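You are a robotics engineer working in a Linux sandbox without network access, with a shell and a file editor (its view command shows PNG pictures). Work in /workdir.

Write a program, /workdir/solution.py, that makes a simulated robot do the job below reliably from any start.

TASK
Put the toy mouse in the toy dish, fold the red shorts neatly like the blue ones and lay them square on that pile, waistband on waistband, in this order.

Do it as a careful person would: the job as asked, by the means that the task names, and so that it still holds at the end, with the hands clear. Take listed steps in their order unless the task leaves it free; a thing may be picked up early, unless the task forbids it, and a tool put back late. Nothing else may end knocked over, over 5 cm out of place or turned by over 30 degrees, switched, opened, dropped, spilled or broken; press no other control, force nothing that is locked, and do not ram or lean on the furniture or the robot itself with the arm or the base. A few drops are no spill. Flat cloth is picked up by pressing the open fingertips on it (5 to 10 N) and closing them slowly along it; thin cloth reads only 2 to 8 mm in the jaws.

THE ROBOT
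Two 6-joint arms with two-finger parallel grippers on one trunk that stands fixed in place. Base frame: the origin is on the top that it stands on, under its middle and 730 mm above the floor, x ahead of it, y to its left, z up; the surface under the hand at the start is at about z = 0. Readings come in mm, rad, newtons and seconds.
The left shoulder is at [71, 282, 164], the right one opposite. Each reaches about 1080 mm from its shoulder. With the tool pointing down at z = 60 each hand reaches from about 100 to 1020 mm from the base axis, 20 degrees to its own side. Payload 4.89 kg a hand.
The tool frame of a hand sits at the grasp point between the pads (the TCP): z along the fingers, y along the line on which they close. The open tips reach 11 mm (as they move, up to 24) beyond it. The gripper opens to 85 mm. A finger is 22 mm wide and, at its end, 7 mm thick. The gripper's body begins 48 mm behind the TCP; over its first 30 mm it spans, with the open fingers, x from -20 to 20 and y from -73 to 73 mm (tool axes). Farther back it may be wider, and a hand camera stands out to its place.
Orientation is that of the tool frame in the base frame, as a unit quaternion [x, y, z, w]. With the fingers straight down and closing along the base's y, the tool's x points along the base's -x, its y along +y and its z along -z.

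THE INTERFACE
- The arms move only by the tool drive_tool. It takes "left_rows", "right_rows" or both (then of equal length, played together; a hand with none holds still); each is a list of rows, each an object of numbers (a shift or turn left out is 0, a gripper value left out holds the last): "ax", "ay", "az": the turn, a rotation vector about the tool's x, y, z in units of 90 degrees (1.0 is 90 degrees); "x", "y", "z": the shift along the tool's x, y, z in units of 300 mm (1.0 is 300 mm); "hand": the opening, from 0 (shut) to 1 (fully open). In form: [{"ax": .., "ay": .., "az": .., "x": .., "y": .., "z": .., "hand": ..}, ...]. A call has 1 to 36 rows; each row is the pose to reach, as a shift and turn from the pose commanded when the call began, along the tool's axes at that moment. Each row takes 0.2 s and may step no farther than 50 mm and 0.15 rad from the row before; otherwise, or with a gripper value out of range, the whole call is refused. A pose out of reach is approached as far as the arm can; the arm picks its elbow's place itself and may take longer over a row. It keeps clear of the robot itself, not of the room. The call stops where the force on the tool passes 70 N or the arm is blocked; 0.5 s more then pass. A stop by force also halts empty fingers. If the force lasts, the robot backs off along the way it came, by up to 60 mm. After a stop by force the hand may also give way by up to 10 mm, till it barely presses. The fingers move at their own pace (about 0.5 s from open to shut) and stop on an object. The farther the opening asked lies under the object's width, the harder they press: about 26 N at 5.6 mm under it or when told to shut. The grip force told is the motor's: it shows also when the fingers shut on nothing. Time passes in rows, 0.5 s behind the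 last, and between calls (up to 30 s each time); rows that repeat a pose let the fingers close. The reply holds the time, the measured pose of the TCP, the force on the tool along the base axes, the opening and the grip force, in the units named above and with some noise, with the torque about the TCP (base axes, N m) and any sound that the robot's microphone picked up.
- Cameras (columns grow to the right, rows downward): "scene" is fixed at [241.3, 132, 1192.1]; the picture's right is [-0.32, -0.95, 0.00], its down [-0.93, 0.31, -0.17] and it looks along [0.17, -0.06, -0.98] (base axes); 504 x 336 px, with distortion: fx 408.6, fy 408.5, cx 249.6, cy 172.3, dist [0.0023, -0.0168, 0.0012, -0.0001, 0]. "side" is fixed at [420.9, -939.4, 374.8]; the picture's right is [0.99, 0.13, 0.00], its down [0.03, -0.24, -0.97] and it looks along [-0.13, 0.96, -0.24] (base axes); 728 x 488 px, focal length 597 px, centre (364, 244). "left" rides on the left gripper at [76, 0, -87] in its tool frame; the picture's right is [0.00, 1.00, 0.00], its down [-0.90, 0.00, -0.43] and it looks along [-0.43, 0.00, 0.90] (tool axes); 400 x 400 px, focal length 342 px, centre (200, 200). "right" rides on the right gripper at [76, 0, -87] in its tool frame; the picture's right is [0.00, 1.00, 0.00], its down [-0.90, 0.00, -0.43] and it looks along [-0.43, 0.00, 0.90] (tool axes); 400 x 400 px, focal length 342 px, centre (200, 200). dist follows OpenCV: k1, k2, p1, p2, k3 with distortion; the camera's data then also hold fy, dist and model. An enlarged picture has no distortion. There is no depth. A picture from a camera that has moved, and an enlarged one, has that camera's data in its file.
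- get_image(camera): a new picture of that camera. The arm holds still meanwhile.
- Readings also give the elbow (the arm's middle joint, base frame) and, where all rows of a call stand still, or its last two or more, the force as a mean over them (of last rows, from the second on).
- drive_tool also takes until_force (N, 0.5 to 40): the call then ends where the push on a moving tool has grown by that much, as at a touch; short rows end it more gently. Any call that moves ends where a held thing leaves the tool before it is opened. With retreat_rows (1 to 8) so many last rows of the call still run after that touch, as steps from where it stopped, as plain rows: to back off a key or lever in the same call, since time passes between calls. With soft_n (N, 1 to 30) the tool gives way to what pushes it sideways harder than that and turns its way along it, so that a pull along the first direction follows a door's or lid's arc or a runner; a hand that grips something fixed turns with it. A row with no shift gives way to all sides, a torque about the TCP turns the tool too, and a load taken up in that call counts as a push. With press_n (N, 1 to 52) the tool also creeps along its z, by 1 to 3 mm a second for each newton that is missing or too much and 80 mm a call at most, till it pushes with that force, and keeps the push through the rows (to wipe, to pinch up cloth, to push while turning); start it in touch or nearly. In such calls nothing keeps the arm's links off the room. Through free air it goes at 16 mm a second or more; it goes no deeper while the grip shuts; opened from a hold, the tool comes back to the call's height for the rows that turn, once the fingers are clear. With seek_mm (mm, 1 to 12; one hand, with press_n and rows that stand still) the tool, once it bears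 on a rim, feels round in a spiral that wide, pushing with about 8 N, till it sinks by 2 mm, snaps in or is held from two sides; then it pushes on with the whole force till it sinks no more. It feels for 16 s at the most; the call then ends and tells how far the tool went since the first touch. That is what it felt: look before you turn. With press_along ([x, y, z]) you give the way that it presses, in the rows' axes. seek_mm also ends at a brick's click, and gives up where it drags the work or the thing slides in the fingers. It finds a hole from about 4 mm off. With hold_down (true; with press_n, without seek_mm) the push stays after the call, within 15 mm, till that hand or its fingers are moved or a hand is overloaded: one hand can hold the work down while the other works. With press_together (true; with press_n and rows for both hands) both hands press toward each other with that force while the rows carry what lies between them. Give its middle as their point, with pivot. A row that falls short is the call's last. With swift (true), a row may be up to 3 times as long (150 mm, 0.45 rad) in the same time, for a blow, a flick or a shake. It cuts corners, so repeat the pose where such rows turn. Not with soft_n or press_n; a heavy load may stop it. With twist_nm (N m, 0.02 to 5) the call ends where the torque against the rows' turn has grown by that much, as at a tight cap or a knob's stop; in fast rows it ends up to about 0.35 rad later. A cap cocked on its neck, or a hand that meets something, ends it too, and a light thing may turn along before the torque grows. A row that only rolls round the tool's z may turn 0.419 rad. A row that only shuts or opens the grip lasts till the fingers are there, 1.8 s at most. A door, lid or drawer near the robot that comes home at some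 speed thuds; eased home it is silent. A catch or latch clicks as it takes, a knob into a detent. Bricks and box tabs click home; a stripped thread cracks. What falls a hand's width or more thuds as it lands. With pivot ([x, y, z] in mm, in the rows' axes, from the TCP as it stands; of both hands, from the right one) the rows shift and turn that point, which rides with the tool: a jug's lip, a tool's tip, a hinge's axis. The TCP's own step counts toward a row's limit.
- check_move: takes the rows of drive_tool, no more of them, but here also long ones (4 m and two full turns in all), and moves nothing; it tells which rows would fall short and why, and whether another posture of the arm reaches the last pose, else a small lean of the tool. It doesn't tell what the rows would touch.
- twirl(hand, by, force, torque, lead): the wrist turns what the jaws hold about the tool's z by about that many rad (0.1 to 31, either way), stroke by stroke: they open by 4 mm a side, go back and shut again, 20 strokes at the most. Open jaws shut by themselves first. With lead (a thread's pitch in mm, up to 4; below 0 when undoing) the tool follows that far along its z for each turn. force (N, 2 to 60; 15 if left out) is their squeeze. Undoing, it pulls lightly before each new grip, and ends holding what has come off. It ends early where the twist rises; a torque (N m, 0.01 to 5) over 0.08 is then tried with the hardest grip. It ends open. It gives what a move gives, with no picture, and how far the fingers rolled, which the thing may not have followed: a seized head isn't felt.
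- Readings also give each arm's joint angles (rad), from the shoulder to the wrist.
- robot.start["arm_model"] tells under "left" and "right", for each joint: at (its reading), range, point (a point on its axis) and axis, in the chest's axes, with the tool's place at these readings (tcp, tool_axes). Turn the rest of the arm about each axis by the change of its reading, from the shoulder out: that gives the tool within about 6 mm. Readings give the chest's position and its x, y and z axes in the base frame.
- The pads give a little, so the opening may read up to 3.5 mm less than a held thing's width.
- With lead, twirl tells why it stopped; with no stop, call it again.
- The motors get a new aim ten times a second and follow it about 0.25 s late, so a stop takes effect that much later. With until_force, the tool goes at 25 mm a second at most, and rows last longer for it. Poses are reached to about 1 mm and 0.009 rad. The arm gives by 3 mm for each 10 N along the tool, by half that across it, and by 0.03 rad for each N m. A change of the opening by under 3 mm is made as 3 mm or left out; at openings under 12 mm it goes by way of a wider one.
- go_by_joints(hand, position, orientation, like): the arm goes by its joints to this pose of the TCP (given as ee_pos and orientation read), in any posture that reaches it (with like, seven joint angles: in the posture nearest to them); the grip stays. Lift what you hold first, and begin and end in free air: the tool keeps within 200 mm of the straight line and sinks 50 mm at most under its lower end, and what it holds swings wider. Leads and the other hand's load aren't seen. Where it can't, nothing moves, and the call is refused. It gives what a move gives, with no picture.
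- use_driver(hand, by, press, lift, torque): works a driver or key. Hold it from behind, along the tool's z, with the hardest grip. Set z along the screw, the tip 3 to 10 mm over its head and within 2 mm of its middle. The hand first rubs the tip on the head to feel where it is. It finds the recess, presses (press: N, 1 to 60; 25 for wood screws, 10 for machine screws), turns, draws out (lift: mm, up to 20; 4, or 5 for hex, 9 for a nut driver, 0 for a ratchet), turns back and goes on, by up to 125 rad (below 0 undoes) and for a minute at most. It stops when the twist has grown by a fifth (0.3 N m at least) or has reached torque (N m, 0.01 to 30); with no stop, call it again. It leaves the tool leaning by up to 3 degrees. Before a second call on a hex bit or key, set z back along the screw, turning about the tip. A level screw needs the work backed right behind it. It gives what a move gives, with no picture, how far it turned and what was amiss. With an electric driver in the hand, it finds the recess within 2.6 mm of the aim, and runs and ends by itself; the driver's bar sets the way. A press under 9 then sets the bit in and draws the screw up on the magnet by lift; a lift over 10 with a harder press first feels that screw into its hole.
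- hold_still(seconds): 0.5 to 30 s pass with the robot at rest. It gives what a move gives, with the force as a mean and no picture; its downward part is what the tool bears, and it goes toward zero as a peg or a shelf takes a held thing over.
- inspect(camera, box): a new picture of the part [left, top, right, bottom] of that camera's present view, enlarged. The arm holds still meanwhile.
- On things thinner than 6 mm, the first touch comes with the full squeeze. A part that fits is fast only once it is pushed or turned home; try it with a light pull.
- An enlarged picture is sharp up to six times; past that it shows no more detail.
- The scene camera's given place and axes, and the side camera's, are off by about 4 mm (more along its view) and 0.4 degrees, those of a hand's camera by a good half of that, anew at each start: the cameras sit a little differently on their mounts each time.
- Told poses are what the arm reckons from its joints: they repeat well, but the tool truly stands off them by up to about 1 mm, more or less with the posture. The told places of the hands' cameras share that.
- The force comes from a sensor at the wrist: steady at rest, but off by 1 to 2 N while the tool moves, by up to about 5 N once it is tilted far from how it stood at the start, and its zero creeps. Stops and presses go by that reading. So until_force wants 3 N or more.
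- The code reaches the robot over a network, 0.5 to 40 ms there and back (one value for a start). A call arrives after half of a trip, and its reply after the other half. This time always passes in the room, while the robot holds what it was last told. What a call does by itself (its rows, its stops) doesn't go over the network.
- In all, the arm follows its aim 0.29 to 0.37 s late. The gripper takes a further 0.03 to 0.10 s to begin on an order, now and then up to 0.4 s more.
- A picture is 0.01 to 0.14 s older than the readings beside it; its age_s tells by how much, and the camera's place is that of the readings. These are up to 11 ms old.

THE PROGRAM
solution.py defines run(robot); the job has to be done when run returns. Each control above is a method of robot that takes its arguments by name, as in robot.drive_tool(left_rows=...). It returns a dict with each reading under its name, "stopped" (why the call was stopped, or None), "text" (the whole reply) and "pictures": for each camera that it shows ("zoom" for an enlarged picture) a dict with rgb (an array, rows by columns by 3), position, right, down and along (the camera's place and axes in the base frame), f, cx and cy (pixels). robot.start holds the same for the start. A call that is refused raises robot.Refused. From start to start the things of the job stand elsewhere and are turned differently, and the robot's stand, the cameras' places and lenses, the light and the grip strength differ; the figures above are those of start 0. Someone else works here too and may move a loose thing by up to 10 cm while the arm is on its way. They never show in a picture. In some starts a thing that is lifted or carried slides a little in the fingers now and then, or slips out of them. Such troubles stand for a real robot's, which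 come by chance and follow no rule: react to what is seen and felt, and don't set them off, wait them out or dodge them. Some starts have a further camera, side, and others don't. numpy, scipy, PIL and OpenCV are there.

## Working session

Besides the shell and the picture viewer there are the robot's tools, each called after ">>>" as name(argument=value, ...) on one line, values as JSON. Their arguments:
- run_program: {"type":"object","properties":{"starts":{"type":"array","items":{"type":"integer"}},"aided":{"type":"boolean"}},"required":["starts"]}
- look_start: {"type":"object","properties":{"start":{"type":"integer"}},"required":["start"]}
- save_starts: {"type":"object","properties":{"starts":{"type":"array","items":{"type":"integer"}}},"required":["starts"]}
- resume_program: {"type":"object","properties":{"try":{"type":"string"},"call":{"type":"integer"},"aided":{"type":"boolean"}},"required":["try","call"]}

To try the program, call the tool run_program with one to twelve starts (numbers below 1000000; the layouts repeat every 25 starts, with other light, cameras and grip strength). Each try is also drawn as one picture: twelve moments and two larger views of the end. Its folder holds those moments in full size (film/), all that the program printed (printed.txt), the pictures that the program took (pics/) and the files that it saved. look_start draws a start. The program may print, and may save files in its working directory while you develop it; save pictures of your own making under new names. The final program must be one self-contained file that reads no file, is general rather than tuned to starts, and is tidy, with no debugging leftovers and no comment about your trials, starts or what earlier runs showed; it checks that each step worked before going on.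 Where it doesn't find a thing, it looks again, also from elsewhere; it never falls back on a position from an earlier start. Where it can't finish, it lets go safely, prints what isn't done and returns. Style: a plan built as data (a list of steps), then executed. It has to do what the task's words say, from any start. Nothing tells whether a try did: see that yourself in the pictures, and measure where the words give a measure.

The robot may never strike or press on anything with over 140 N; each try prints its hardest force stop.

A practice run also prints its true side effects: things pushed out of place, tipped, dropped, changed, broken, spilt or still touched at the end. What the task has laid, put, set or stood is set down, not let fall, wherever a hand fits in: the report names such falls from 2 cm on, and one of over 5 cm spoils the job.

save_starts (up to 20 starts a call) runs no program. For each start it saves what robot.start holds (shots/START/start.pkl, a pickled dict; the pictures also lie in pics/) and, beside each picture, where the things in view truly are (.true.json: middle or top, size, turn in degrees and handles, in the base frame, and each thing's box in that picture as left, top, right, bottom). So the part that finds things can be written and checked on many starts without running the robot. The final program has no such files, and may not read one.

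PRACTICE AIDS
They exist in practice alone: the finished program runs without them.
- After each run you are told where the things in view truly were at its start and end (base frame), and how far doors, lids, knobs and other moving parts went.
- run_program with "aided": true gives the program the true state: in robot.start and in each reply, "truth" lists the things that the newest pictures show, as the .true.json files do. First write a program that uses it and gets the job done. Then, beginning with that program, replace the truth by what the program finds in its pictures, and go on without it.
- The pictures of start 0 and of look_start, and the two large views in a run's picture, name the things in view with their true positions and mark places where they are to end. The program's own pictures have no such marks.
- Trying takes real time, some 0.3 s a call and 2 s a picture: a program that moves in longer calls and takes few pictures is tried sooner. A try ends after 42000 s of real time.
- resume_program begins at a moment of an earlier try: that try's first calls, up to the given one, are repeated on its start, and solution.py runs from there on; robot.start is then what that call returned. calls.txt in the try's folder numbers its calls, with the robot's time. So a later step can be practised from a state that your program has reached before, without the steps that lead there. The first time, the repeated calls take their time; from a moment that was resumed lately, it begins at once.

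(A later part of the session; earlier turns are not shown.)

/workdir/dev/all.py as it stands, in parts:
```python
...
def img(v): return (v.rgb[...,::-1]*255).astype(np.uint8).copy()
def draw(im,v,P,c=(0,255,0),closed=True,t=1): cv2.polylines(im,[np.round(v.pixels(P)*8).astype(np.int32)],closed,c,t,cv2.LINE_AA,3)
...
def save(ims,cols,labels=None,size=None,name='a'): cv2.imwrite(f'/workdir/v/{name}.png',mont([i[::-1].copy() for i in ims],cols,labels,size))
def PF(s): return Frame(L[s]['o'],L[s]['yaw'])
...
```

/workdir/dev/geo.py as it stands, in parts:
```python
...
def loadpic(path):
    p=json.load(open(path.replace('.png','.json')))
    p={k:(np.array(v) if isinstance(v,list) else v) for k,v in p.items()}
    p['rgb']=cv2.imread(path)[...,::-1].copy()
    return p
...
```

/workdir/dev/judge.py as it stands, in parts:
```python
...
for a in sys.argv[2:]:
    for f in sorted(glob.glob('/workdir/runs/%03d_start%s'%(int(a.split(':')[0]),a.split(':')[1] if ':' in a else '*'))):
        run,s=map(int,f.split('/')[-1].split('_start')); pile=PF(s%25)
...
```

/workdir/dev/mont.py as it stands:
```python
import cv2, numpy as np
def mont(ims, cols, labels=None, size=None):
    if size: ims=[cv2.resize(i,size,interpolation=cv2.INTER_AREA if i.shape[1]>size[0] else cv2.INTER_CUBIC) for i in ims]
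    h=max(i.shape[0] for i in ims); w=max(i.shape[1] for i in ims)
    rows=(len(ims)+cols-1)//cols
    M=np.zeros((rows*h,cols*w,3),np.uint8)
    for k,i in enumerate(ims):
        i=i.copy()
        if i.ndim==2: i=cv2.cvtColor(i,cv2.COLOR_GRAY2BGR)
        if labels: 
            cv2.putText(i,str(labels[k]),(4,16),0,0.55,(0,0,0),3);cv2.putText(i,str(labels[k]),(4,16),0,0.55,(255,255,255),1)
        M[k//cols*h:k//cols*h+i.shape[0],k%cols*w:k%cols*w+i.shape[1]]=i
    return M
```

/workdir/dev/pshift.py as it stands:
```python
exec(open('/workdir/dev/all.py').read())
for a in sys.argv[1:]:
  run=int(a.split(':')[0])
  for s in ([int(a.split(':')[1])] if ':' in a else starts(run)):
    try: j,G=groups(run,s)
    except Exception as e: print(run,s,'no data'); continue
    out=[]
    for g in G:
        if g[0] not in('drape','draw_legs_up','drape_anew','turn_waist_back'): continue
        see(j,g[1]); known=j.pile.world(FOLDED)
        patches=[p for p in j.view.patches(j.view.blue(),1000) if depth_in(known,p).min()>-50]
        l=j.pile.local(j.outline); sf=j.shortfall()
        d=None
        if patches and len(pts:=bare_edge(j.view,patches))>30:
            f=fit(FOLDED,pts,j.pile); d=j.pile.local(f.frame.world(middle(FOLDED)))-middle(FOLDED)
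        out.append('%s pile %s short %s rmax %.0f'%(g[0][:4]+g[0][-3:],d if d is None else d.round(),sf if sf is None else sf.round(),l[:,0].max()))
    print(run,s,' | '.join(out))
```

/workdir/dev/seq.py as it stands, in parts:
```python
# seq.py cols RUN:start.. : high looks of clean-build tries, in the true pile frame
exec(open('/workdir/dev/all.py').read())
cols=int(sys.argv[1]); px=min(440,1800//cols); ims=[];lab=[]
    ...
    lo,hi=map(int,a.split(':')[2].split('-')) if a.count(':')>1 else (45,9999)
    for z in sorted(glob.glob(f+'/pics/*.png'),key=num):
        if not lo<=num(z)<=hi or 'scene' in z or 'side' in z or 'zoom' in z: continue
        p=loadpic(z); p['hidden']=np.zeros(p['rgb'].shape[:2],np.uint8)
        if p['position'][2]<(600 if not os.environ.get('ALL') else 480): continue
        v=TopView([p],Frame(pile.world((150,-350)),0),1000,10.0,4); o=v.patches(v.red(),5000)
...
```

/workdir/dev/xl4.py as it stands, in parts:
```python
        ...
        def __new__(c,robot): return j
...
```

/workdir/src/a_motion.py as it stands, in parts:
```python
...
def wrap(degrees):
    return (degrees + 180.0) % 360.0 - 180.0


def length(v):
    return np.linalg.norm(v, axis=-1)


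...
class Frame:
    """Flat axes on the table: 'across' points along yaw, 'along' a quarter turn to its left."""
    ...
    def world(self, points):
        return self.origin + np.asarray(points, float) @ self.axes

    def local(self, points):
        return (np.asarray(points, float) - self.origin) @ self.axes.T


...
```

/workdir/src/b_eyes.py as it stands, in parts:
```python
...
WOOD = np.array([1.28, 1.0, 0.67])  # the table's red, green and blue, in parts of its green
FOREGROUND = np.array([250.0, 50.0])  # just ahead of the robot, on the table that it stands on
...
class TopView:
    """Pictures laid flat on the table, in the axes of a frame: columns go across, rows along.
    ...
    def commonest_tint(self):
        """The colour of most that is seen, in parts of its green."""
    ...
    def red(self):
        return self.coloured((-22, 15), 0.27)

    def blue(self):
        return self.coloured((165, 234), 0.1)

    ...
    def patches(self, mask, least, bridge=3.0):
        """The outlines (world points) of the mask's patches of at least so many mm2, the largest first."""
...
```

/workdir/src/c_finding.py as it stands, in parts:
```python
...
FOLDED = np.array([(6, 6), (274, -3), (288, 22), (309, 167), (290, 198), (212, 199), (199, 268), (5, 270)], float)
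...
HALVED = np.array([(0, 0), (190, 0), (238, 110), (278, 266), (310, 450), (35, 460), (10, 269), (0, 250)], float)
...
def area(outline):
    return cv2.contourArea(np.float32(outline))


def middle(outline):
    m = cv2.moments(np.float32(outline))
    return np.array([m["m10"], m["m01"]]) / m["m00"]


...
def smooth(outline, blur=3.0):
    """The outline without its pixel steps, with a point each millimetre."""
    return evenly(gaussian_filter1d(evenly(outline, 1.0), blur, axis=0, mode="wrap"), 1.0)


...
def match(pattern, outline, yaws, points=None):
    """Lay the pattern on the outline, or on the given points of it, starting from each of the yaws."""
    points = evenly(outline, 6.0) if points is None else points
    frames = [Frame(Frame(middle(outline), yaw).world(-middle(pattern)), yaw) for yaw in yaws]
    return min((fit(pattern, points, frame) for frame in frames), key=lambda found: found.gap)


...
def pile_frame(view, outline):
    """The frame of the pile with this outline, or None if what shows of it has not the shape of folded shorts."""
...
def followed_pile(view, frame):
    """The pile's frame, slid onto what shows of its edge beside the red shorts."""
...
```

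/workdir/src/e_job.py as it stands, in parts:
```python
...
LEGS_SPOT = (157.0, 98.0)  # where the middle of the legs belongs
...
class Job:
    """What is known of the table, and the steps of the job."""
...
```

View /workdir/v/a.png

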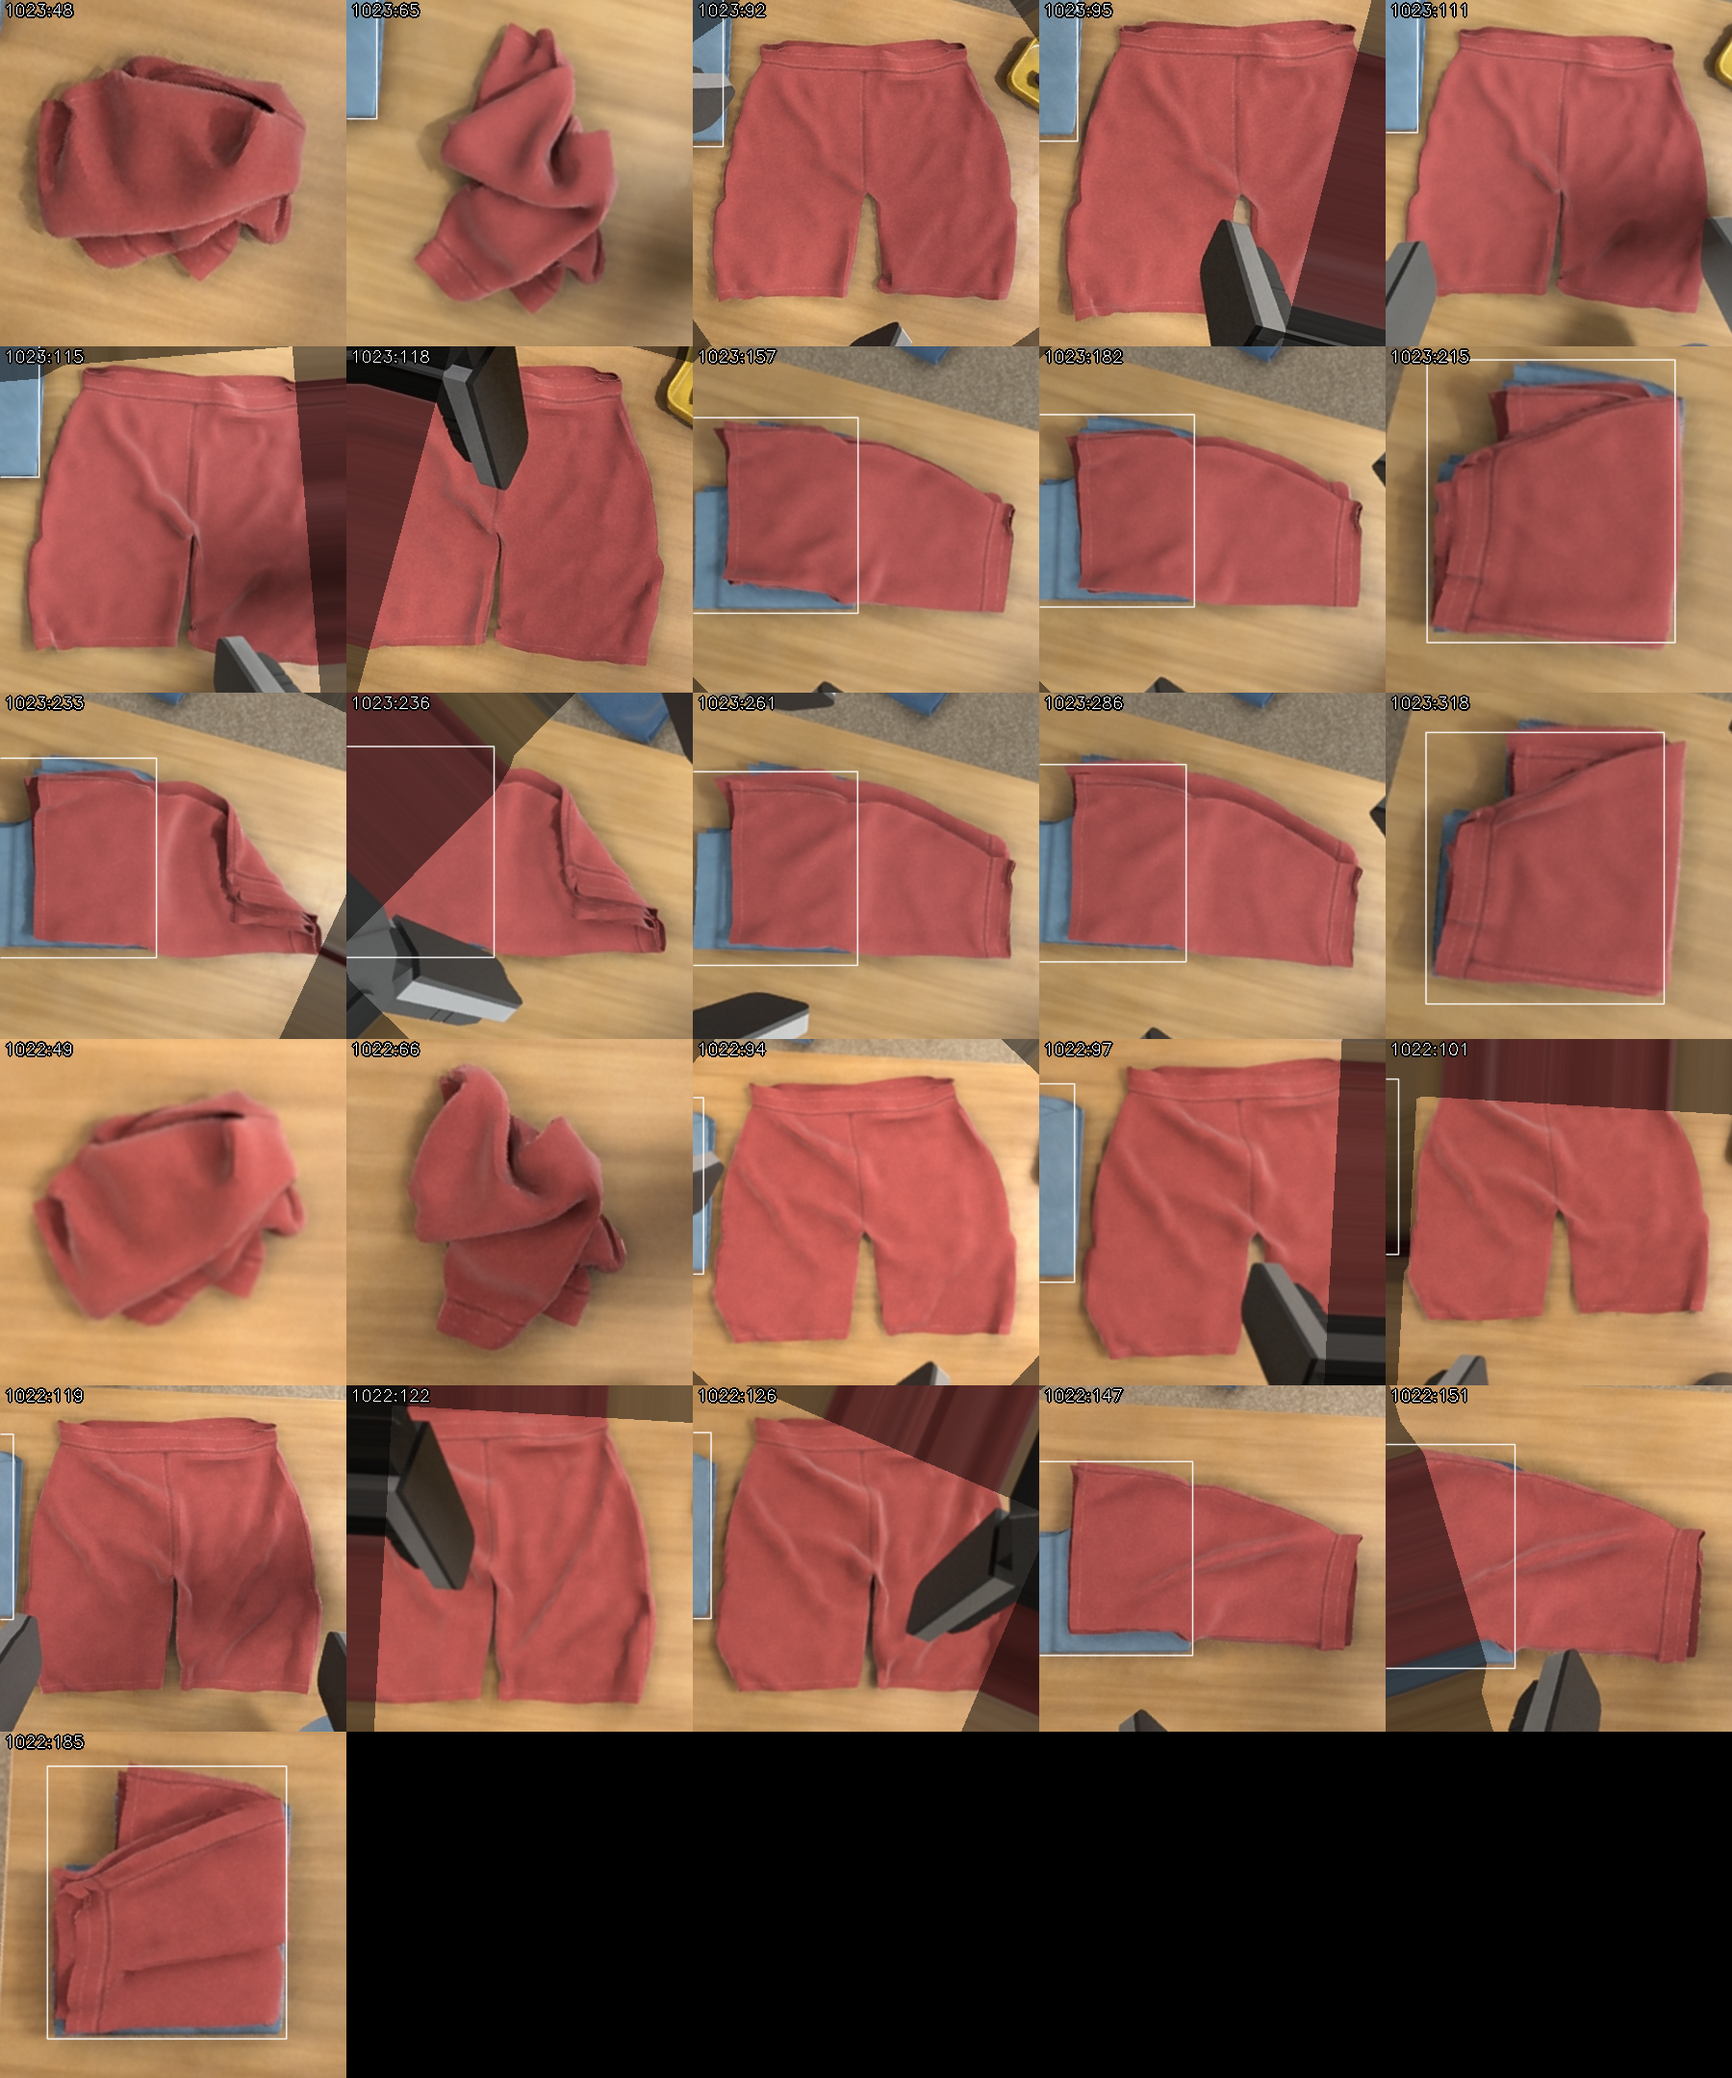

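```bash
cd /workdir && cat > dev/halv.py <<'EOF'
# halv.py RUN.. : measures of each leg-on-leg look in clean-build tries
exec(open('/workdir/dev/all.py').read())
num=lambda n:int(n.split('/')[-1].split('_')[0])
ims=[];lab=[];px=360
def pic(z):
    p=loadpic(z); p['hidden']=np.zeros(p['rgb'].shape[:2],np.uint8); return p
for a in sys.argv[1:]:
  for f in sorted(glob.glob('/workdir/runs/%03d_start%s'%(int(a.split(':')[0]),a.split(':')[1] if ':' in a else '*'))):
    run,s=map(int,f.split('/')[-1].split('_start')); true=pile=PF(s%25); last=-99; first=True
    zs=[z for z in sorted(glob.glob(f+'/pics/*.png'),key=num) if num(z)>0 and ('left' in z or 'right' in z)]
    gains={}
    for z in zs:
        p=pic(z); cam=z.split('_')[-1]
        if cam not in gains: gains[cam]=WOOD/TopView([p],Frame(FOREGROUND,0),230,0.0,5.0).commonest_tint()
        p['rgb']=np.uint8(np.minimum(p['rgb']*gains[cam],255))
        at=(p['position']-p['along']*p['position'][2]/p['along'][2])[:2]
        if 480<p['position'][2]<570 and length(at-true.world(middle(FOLDED)))<60:
            if first:
                v=TopView([p],Frame(at,0),420,28.0); o=v.patches(v.blue(),20000); q=pile_frame(v,o[0]) if o else None
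                if q: pile=q; first=False
            elif num(z)>60: pile=followed_pile(TopView([p],Frame(at,0),270,28.0),pile)
        if p['position'][2]<600 or num(z)<100 or num(z)-last<12: continue
        j=Job.__new__(Job); j.pile=pile
        v=TopView([p],Frame(pile.world((150,-50)),pile.yaw-90),330,j.relief,1.0); o=v.patches(v.red(),70000)
        if not o or area(o[0])>125000: continue
        o=smooth(o[0],2.0); l=pile.local(o); m=match(HALVED,l,[0.0])
        if m.gap>15: continue
        last=num(z); way=LEGS_SPOT-m.frame.world((150,350))
        print(s,num(z),'pile err',true.local(pile.world(middle(FOLDED)))-middle(FOLDED),'%.1f'%wrap(pile.yaw-true.yaw),'| way',way.round(),'yaw %.1f out %.0f in %.0f gap %.1f'%(m.frame.yaw,m.outward,m.inward,m.gap),'rmax %.0f r@0 %.0f..%.0f'%(l[:,0].max(),l[abs(l[:,1])<5,0].min(),l[abs(l[:,1])<5,0].max()),'area %.0f'%(area(o)/100))
        v=TopView([p],Frame(pile.world((150,-30)),pile.yaw-90),270,j.relief,540/px); im=img(v); draw(im,v,pile.world(m.frame.world(HALVED)),(0,255,0)); draw(im,v,pile.world(FOLDED),(255,255,255)); ims.append(im); lab.append('%d:%d'%(s,num(z)))
save(ims,6,lab,(300,300))
EOF
python3 dev/halv.py 71 72
```

```text
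1000 144 pile err [1.1 2.8] 0.4 | way [-8. -3.] yaw -0.2 out 16 in 13 gap 5.3 rmax 317 r@0 22..291 area 1154
1001 165 pile err [0.2 2.3] -0.3 | way [-2. -9.] yaw 0.3 out 9 in 15 gap 4.4 rmax 311 r@0 18..281 area 1138
1002 151 pile err [-0.8  0.8] 0.3 | way [-7. -4.] yaw -0.1 out 17 in 17 gap 4.6 rmax 320 r@0 18..288 area 1166
1003 143 pile err [3.6 2.2] 0.6 | way [-10. -15.] yaw 1.4 out 21 in 18 gap 5.6 rmax 325 r@0 29..288 area 1143
1004 179 pile err [-3.4  1.9] -0.2 | way [-1.  1.] yaw 0.3 out 19 in 14 gap 5.7 rmax 307 r@0 16..284 area 1153
1005 158 pile err [-1.9 -1.4] -0.0 | way [-6. -6.] yaw -0.2 out 16 in 13 gap 4.5 rmax 318 r@0 17..288 area 1174
1006 157 pile err [0.3 0.7] 0.0 | way [-2. -0.] yaw -0.1 out 15 in 9 gap 4.5 rmax 310 r@0 10..287 area 1193
1007 153 pile err [4.1 1.6] 0.3 | way [-9. -4.] yaw -1.0 out 15 in 14 gap 4.9 rmax 315 r@0 19..286 area 1150
1008 149 pile err [-1.6  1. ] -0.1 | way [-2. -1.] yaw -0.7 out 13 in 11 gap 4.6 rmax 311 r@0 10..282 area 1169
1009 151 pile err [-0.2 -1.3] -0.2 | way [-7.  5.] yaw -0.5 out 15 in 15 gap 4.8 rmax 318 r@0 19..287 area 1152
1010 147 pile err [-2.9 -2.3] 0.1 | way [-11.  -8.] yaw -0.3 out 18 in 15 gap 4.6 rmax 325 r@0 22..291 area 1169
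1011 171 pile err [1. 3.] -0.7 | way [-8. -6.] yaw -0.4 out 13 in 17 gap 4.9 rmax 315 r@0 21..286 area 1133
1012 158 pile err [-2.9 -3.1] 0.1 | way [11. -1.] yaw 0.1 out 20 in 16 gap 6.4 rmax 294 r@0 -4..277 area 1204
1013 141 pile err [-1.2  1.4] -0.3 | way [-1.  2.] yaw 1.4 out 12 in 16 gap 4.1 rmax 311 r@0 17..283 area 1138
1014 142 pile err [ 0.4 -0.8] -0.4 | way [-5. -4.] yaw 0.5 out 10 in 14 gap 4.2 rmax 318 r@0 23..285 area 1150
1015 303 pile err [13.2  3.5] 1.3 | way [-5. -9.] yaw 0.6 out 16 in 18 gap 5.0 rmax 320 r@0 23..281 area 1146
1016 141 pile err [-0.2  3.5] 0.1 | way [-7. -4.] yaw 0.5 out 17 in 17 gap 5.7 rmax 319 r@0 18..287 area 1183
1017 146 pile err [ 3.  -3.2] -0.7 | way [-10.  -4.] yaw 0.0 out 20 in 13 gap 5.3 rmax 318 r@0 25..292 area 1150
1018 160 pile err [-1.8  0.6] -0.2 | way [-1. -5.] yaw -0.8 out 19 in 16 gap 5.0 rmax 322 r@0 13..279 area 1160
1020 151 pile err [-1.4 -0.1] 0.2 | way [-5. -0.] yaw -0.7 out 13 in 14 gap 5.6 rmax 316 r@0 25..283 area 1132
1021 212 pile err [-0.4 -2.5] -0.0 | way [  7. 162.] yaw 2.1 out 14 in 39 gap 9.4 rmax 305 r@0 16..304 area 1102
1021 231 pile err [-0.4 -2.5] -0.0 | way [-3. -1.] yaw 0.2 out 17 in 17 gap 5.6 rmax 316 r@0 9..287 area 1183
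1022 147 pile err [-0.3  1.6] 0.0 | way [-4.  6.] yaw 0.1 out 19 in 16 gap 5.3 rmax 317 r@0 21..281 area 1131
1023 157 pile err [ 2.6 -3.6] -0.6 | way [ -3. -12.] yaw -1.2 out 28 in 16 gap 5.1 rmax 306 r@0 13..280 area 1127
1023 182 pile err [ 2.3 -2.4] -1.0 | way [ 9. 13.] yaw 2.1 out 25 in 19 gap 4.6 rmax 290 r@0 8..280 area 1166
1023 233 pile err [ 2.3 -2.4] -1.0 | way [9. 2.] yaw 2.4 out 13 in 79 gap 10.8 rmax 294 r@0 5..280 area 1032
1023 261 pile err [13.2 -1.1] -2.3 | way [ 8. -6.] yaw 3.1 out 27 in 10 gap 5.5 rmax 306 r@0 10..290 area 1195
1023 286 pile err [14.3 -8. ] -3.9 | way [ 3. 12.] yaw 0.6 out 23 in 10 gap 6.5 rmax 309 r@0 10..294 area 1213
```

View /workdir/v/a.png

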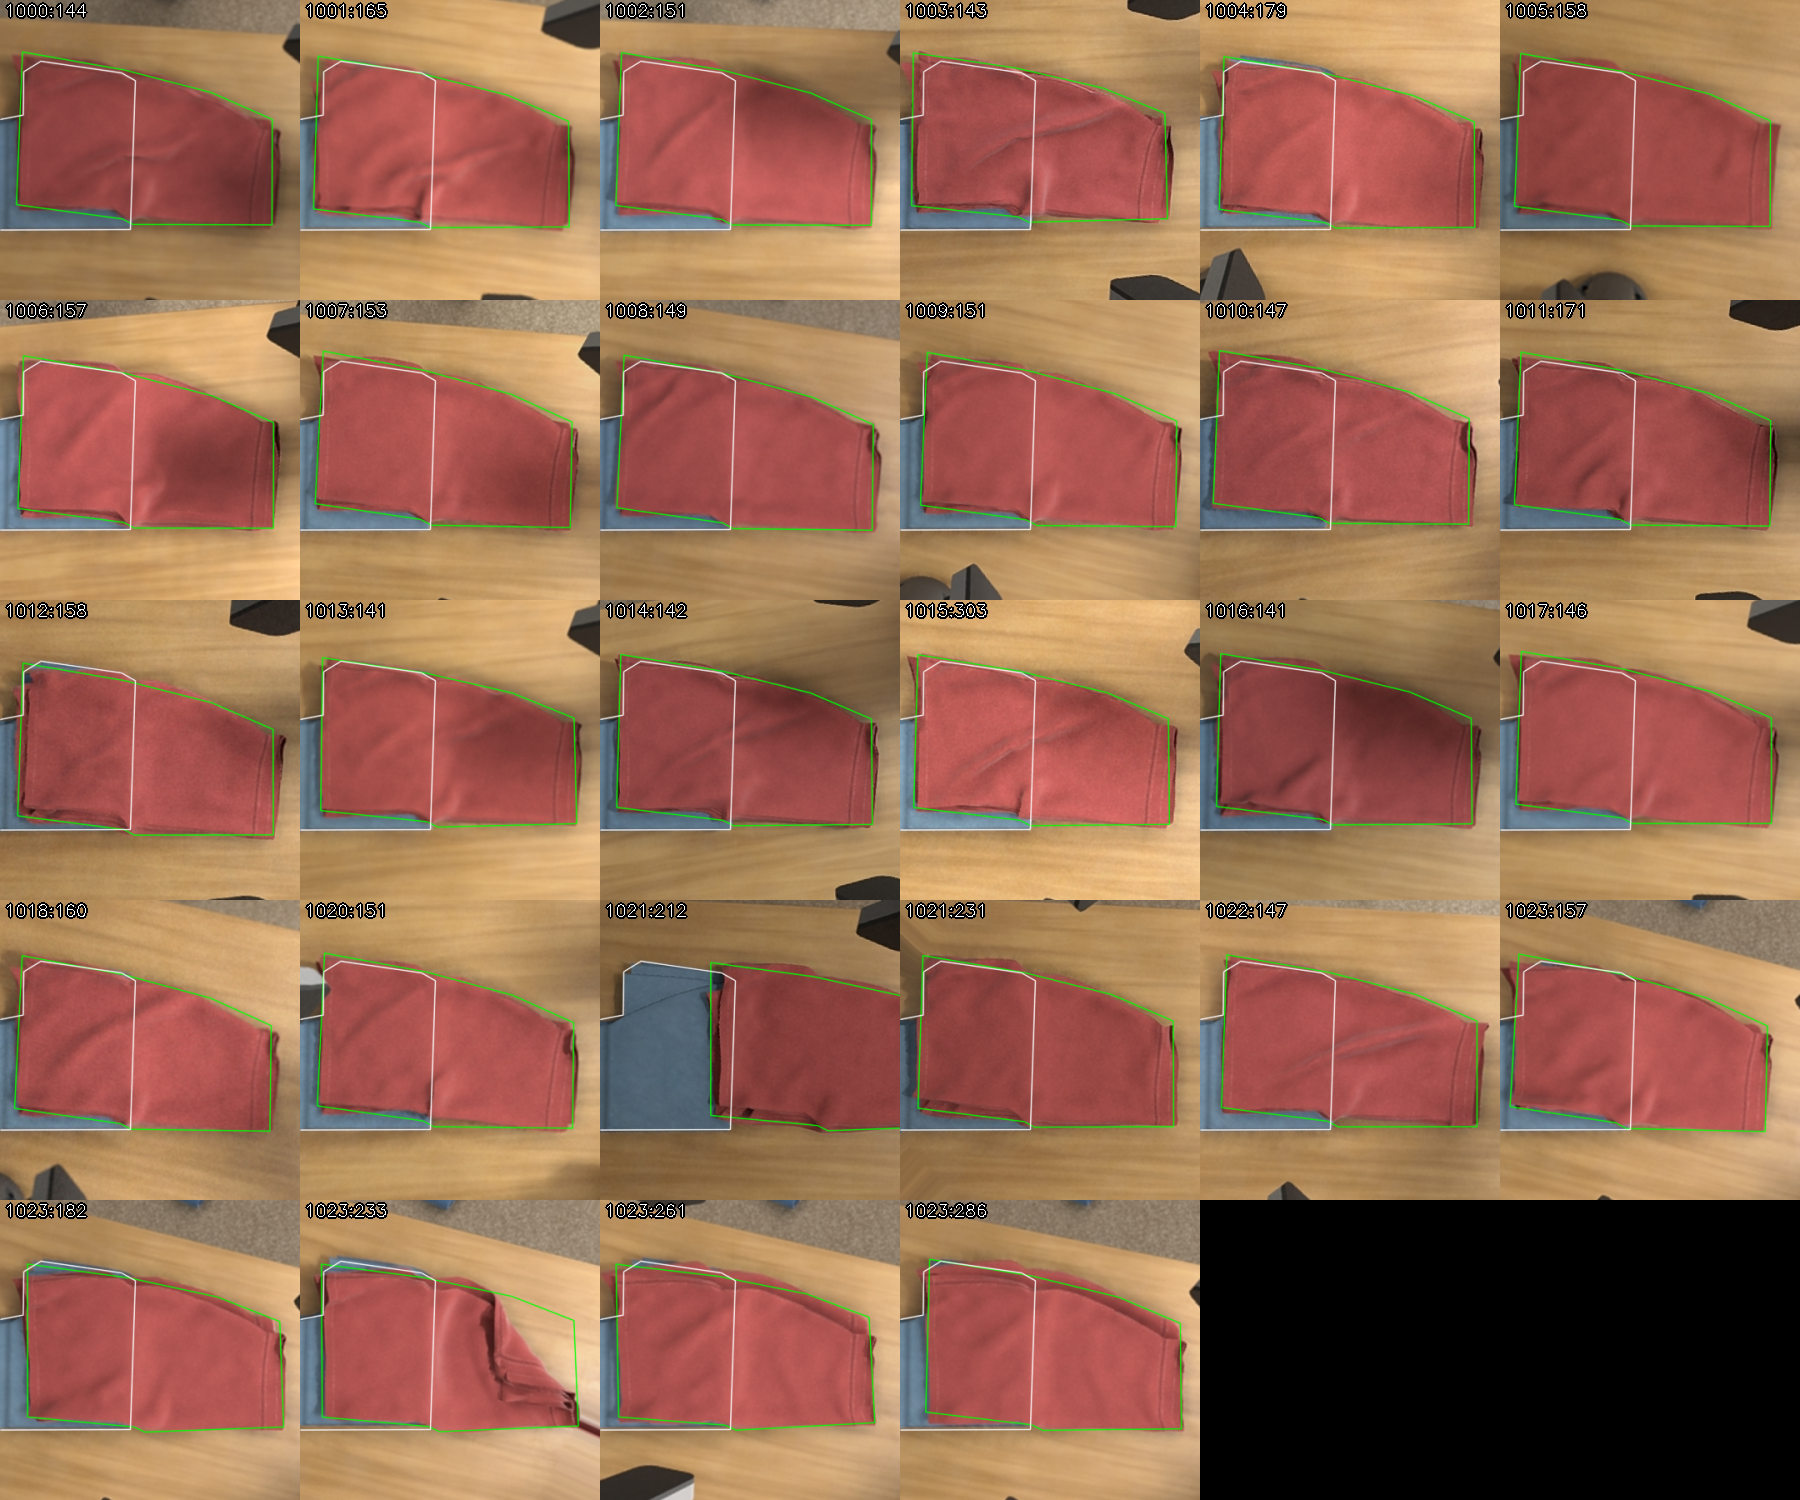

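```bash
cd /workdir && grep -n "inset" bak/src_055/e_job.py bak/src_069/e_job.py runs/070_start246/solution.py | cut -c1-200; python3 dev/pshift.py 56 57 58 59 60 61 62 63 64 65 66 67 68 69 70 2>&1 | grep -E "new|ack" | cut -c1-420
```

```text
bak/src_069/e_job.py:485:    def drape_by(self, grips, inset=0.0):
bak/src_069/e_job.py:494:        self.pincher.hang_and_lay(self.hem_frame((-inset, -inset - setback), repeats["right"]), DRAPING, self.surface)
bak/src_069/e_job.py:519:        self.drape_by(grips, inset=12.0)
runs/070_start246/solution.py:1544:    def drape_by(self, grips, inset=0.0):
runs/070_start246/solution.py:1553:        self.pincher.hang_and_lay(self.hem_frame((-inset, -inset - setback), repeats["right"]), DRAPING, self.surface)
runs/070_start246/solution.py:1578:        self.drape_by(grips, inset=12.0)
56 70 turnack pile [-2.  6.] short None rmax 313 | drapnew pile [14. -4.] short [-17. -13.] rmax 325 | turnack pile [11.  3.] short None rmax 312 | drapnew pile [22. -6.] short [-25. -13.] rmax 335 | drapnew pile [23. -5.] short [ -9. -12.] rmax 324 | turnack pile [18.  2.] short None rmax 319 | drapnew pile [28. -6.] short None rmax 345
57 139 drapape pile [11.  4.] short [-24.  -3.] rmax 343 | turnack pile [10.  8.] short [-16.  -5.] rmax 338 | drapnew pile [19. -3.] short [ 8. 10.] rmax 305
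63 171 drapape pile [-4. -5.] short [  7. 170.] rmax 305 | draw_up pile [0. 5.] short [  3. -31.] rmax 309 | drapnew pile [0. 4.] short [  3. -31.] rmax 309 | drapnew pile [0. 4.] short [  3. -30.] rmax 309 | drapnew pile [0. 4.] short [  3. -30.] rmax 309 | drapnew pile [0. 4.] short [  3. -31.] rmax 309
63 216 drapape pile None short None rmax 309 | drapape pile None short None rmax 270 | drapnew pile None short None rmax 283 | drapnew pile None short None rmax 290 | drapnew pile [-17.   0.] short None rmax 323 | drapnew pile [-15.   6.] short None rmax 323
64 221 drapape pile [  6. -16.] short [ -4. 170.] rmax 313 | draw_up pile [ 4. -2.] short [0. 5.] rmax 304 | turnack pile [1. 1.] short None rmax 297 | drapnew pile [-0. -3.] short None rmax 297 | drapnew pile [-0. -3.] short None rmax 297 | drapnew pile [-0. -3.] short None rmax 298
70 215 drapape pile [ 7. 17.] short None rmax 327 | drapnew pile [1. 6.] short [ 6. 10.] rmax 304
```

```bash
cd /workdir && python3 dev/seq.py 6 72:1015 72:1012:90-999
```

```text
(no output)
```

View /workdir/v/a.png

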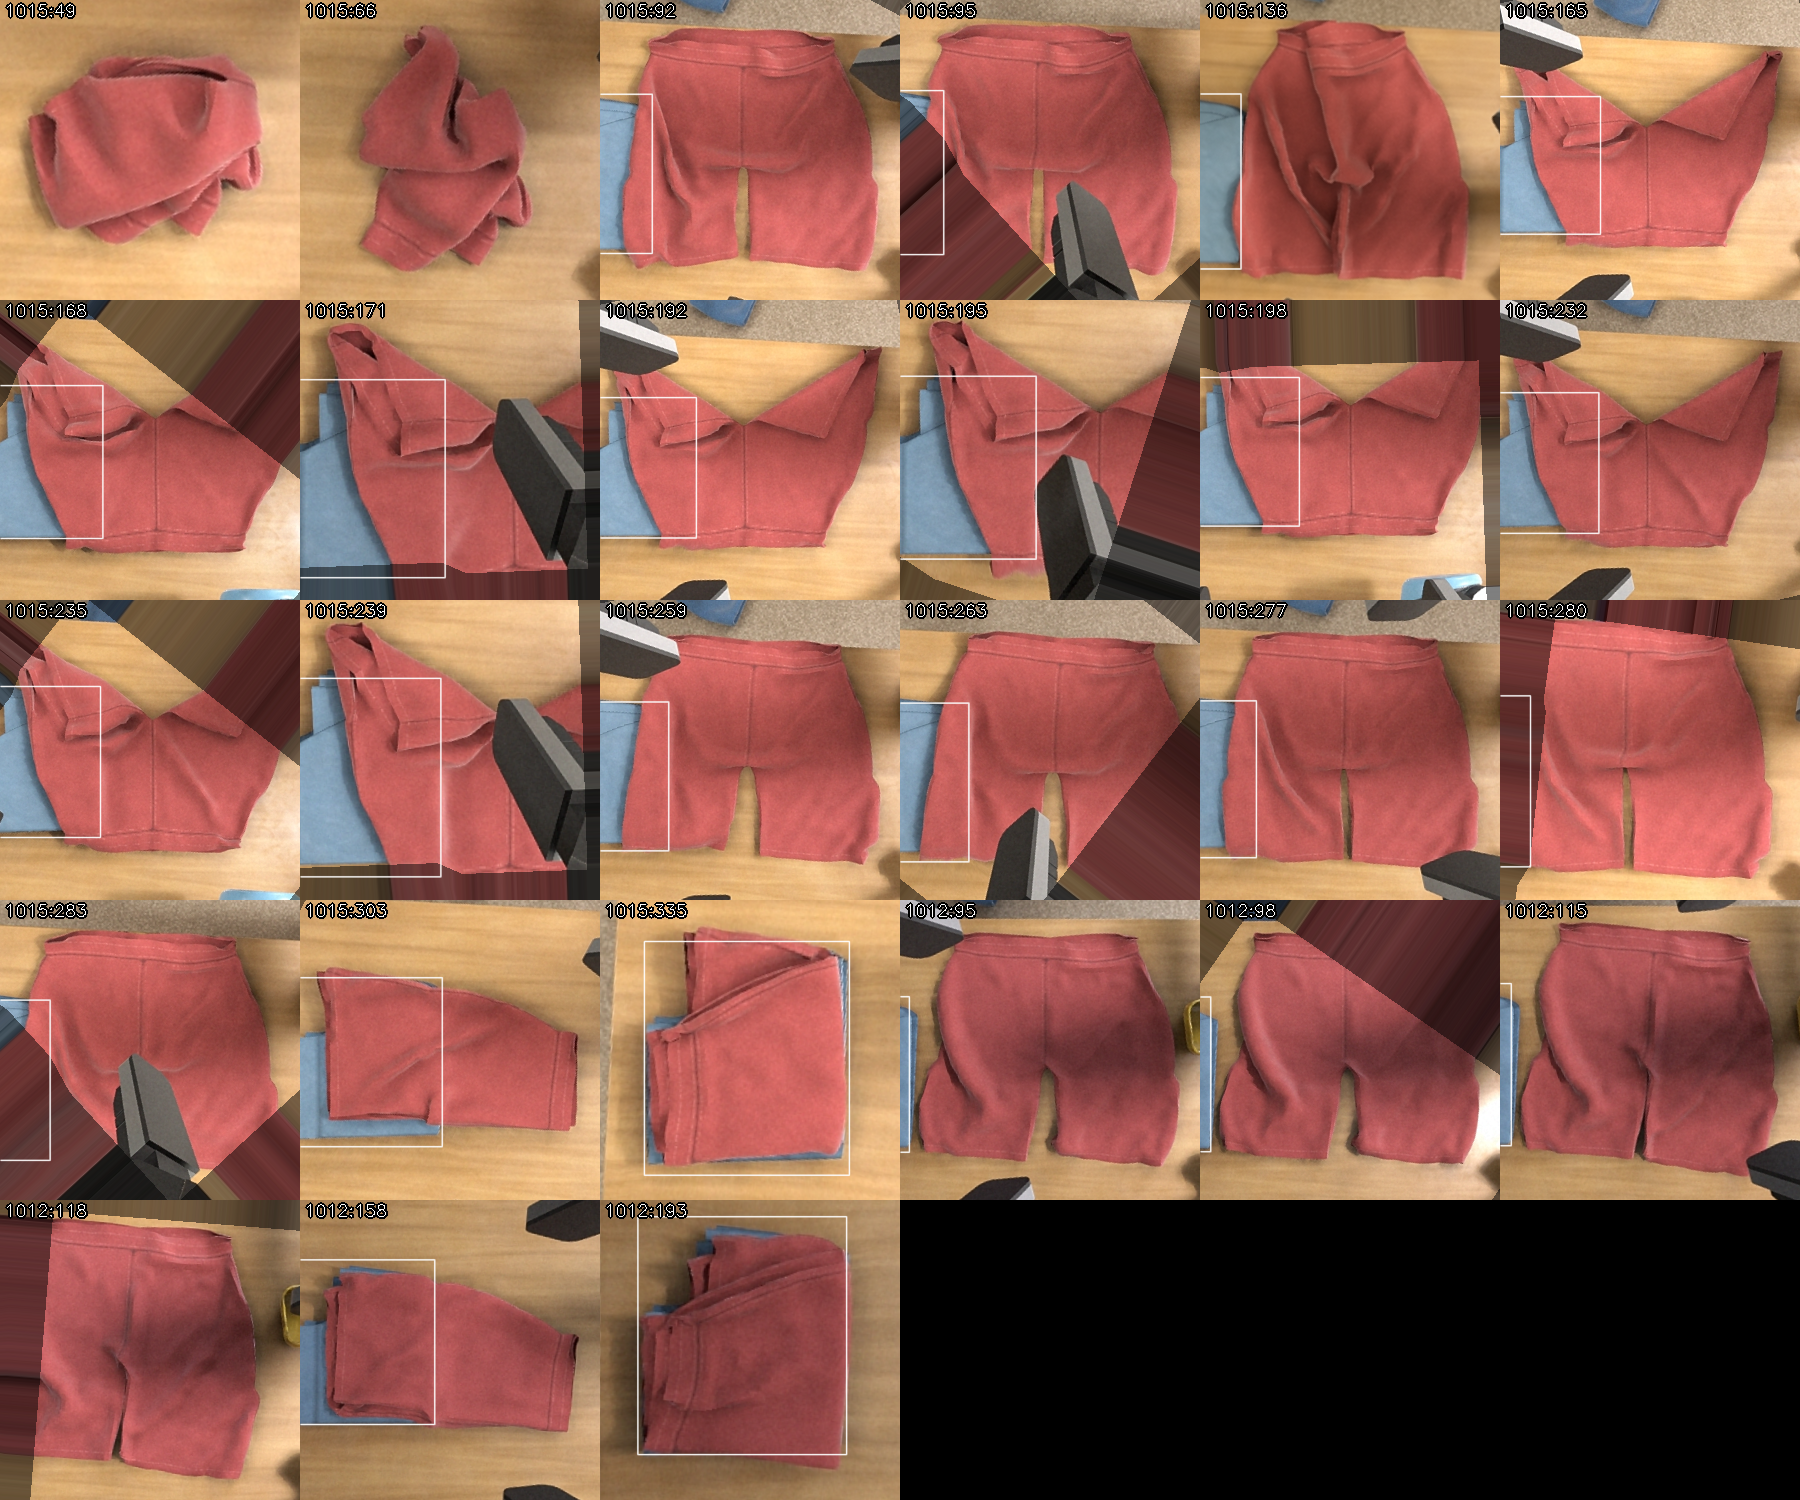

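```bash
cd /workdir && cat dev/xl2.py dev/xl3.py dev/xl4.py | cut -c1-220 | head -90; cat runs/070_start246/printed.txt | cut -c1-260 | head -40
```

```text
# ---- experiment helpers
import time,pickle,sys
np.set_printoptions(precision=1, suppress=True, linewidth=200)
A=lambda *a: np.array(a,float)
T0=time.time(); D={}; LOG=open('log.txt','w')
def log(*a): print(*a,file=LOG,flush=True)
def truth(a,name): return [t for t in a.readings.get('truth',[]) if t['name']==name]
def red(a,F,out=print):
    t=truth(a,'red shorts')
    if t:
        t=t[0]; f=lambda p:np.r_[F.local(p[:2]),p[2]].round().astype(int).tolist()
        out('red: own',[f(p) for p in t['own_corners']],'neck',f(t['neck']),'top',t['top_z'],'open',t['lies_open'])
def variant(robot):
    p=robot.start.get('pictures') or {}
    return {'scene':1,'zoom':2,'side':3}.get(next(iter(p),None),0)
def keep(name,obj):
    for p in obj['pics']: p['png']=cv2.imencode('.webp',p.pop('rgb'),[cv2.IMWRITE_WEBP_QUALITY,101])[1]
    pickle.dump(obj,open(name+'.pkl','wb'))
def watch(j):
    "log every call, keep every picture"
    a=j.arms; note=a.note; D['pics']=[]; D['job']={}; n=[0]
    def noted(r):
        note(r); n[0]+=1; f=sys._getframe(1); names=[]
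        while f and f.f_code.co_name!='run': names.append(f.f_code.co_name); f=f.f_back
        names=[x for x in names if x not in('play','follow','move','<lambda>')]
        log(n[0],'t%.1f(%d)'%(a.readings['time_s'],time.time()-T0),'<'.join(names[:3]),(r.get('stopped') or '')[:60],*[f"| {h[0]} {a.measured(h).round().astype(int).tolist()} F{a.force(h)} o{a.opening(h)}" for h in HANDS
        if 'short' in r.get('text',''): log('TEXT',r['text'][:300].replace('\n',' '))
        return r
    a.note=noted
    for name in('picture','enlarged'):
        def wrapped(*args,fn=getattr(j.eyes,name)):
            p=fn(*args); f=sys._getframe(1); names=[]
            while f and f.f_code.co_name!='run': names.append(f.f_code.co_name); f=f.f_back
            t=truth(a,'red shorts')
            D['pics'].append(dict({k:v for k,v in p.items() if k!='hidden'},hid=(np.packbits(p['hidden']),p['hidden'].shape),call=n[0],by=names,truth=t[0] if t else None))
            if j.pile: red(a,j.pile,log)
            return p
        setattr(j.eyes,name,wrapped)
def done(j):
    D.update(pile=j.pile and (j.pile.origin,j.pile.yaw),dish=j.dish,table=j.table); keep('data',D)
    print('real %d s'%(time.time()-T0))
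def run(robot):
    import traceback
    j=Job(robot); watch(j)
    try: body(j,j.arms)
    except Exception as t:
        log(traceback.format_exc()); print('FAILED',repr(t)[:150],[f.name for f in traceback.extract_tb(t.__traceback__)][2:])
    done(j)
def mouse(j):
    j.survey()
    for k in range(4):
        if j.mouse_is_in_dish(): break
        try: j.move_mouse()
        except Trouble as t: print('trouble',t)
ORIGINS=np.array([[569, 349], [509, 372], [419, 344], [515, 484], [204, 228], [212, 402], [528, 333], [537, 326], [391, 193], [257, 248], [340, 263], [536, 417], [521, 448], [498, 372], [466, 410], [430, 400], [388, 332]
def layout(j): return int(np.argmin(length(ORIGINS-j.pile.origin)))
def report(j,tag):
    t=truth(j.arms,'red shorts')
    if t:
        t=t[0]; f=lambda p:'%d,%d'%tuple(j.pile.local(p[:2]))
        print(tag,'own',*[f(p) for p in t['own_corners']],'neck',f(t['neck']),'top %d open %.2f'%(t['top_z'],t['lies_open']))
def tell_release(j):
    rel=j.pincher.release; a=j.arms
    def release(h,*k,**kk): log('RELEASE',h,[a.opening(x) for x in HANDS],'span %.0f'%length(a.aim['left'][:2]-a.aim['right'][:2])); rel(h,*k,**kk)
    j.pincher.release=release
def shot(j,tag,cam,target=None,half=120):
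    p=j.eyes.picture(cam)
    if target is not None: p=j.eyes.enlarged(p,np.array(target[:2]),half)
    D['pics'][-1]['tag']=tag

# ---- traced real run
_real_run=run
def traced(j):
    out=[]
    def wrap_step(st):
        def act(job):
            out.append(st.act.__name__[:6]+st.act.__name__[10:12]); log('STEP',st.act.__name__); st.act(job)
        return st._replace(act=act)
    PLAN[:]=[t._replace(steps=[wrap_step(s) for s in t.steps],remedies=[wrap_step(s) for s in t.remedies]) for t in PLAN]
    pinch=j.pincher.pinch
    def pinched(grips,posed):
        pinch(grips,posed); out.append('('+' '.join('%s%.1f'%(h[0],j.arms.opening(h)) for h in grips)+')')
    j.pincher.pinch=pinched
    carry=j.pincher.carry
    def carried(path,first,last,held,**k):
        try: carry(path,first,last,held,**k)
        finally:
            if len(held)==2: out.append('[%.1f %.1f]'%tuple(j.arms.opening(h) for h in held))
    j.pincher.carry=carried
move_m uncove (l3.2) spread (l4.1 r3.6) close_ (l2.4) drape (l4.1 r8.0) (r5.6) draw_lup (l4.8) turn_w (l9.9)
L21 r -4..308 w 2..285 t345
real 3727 s
```

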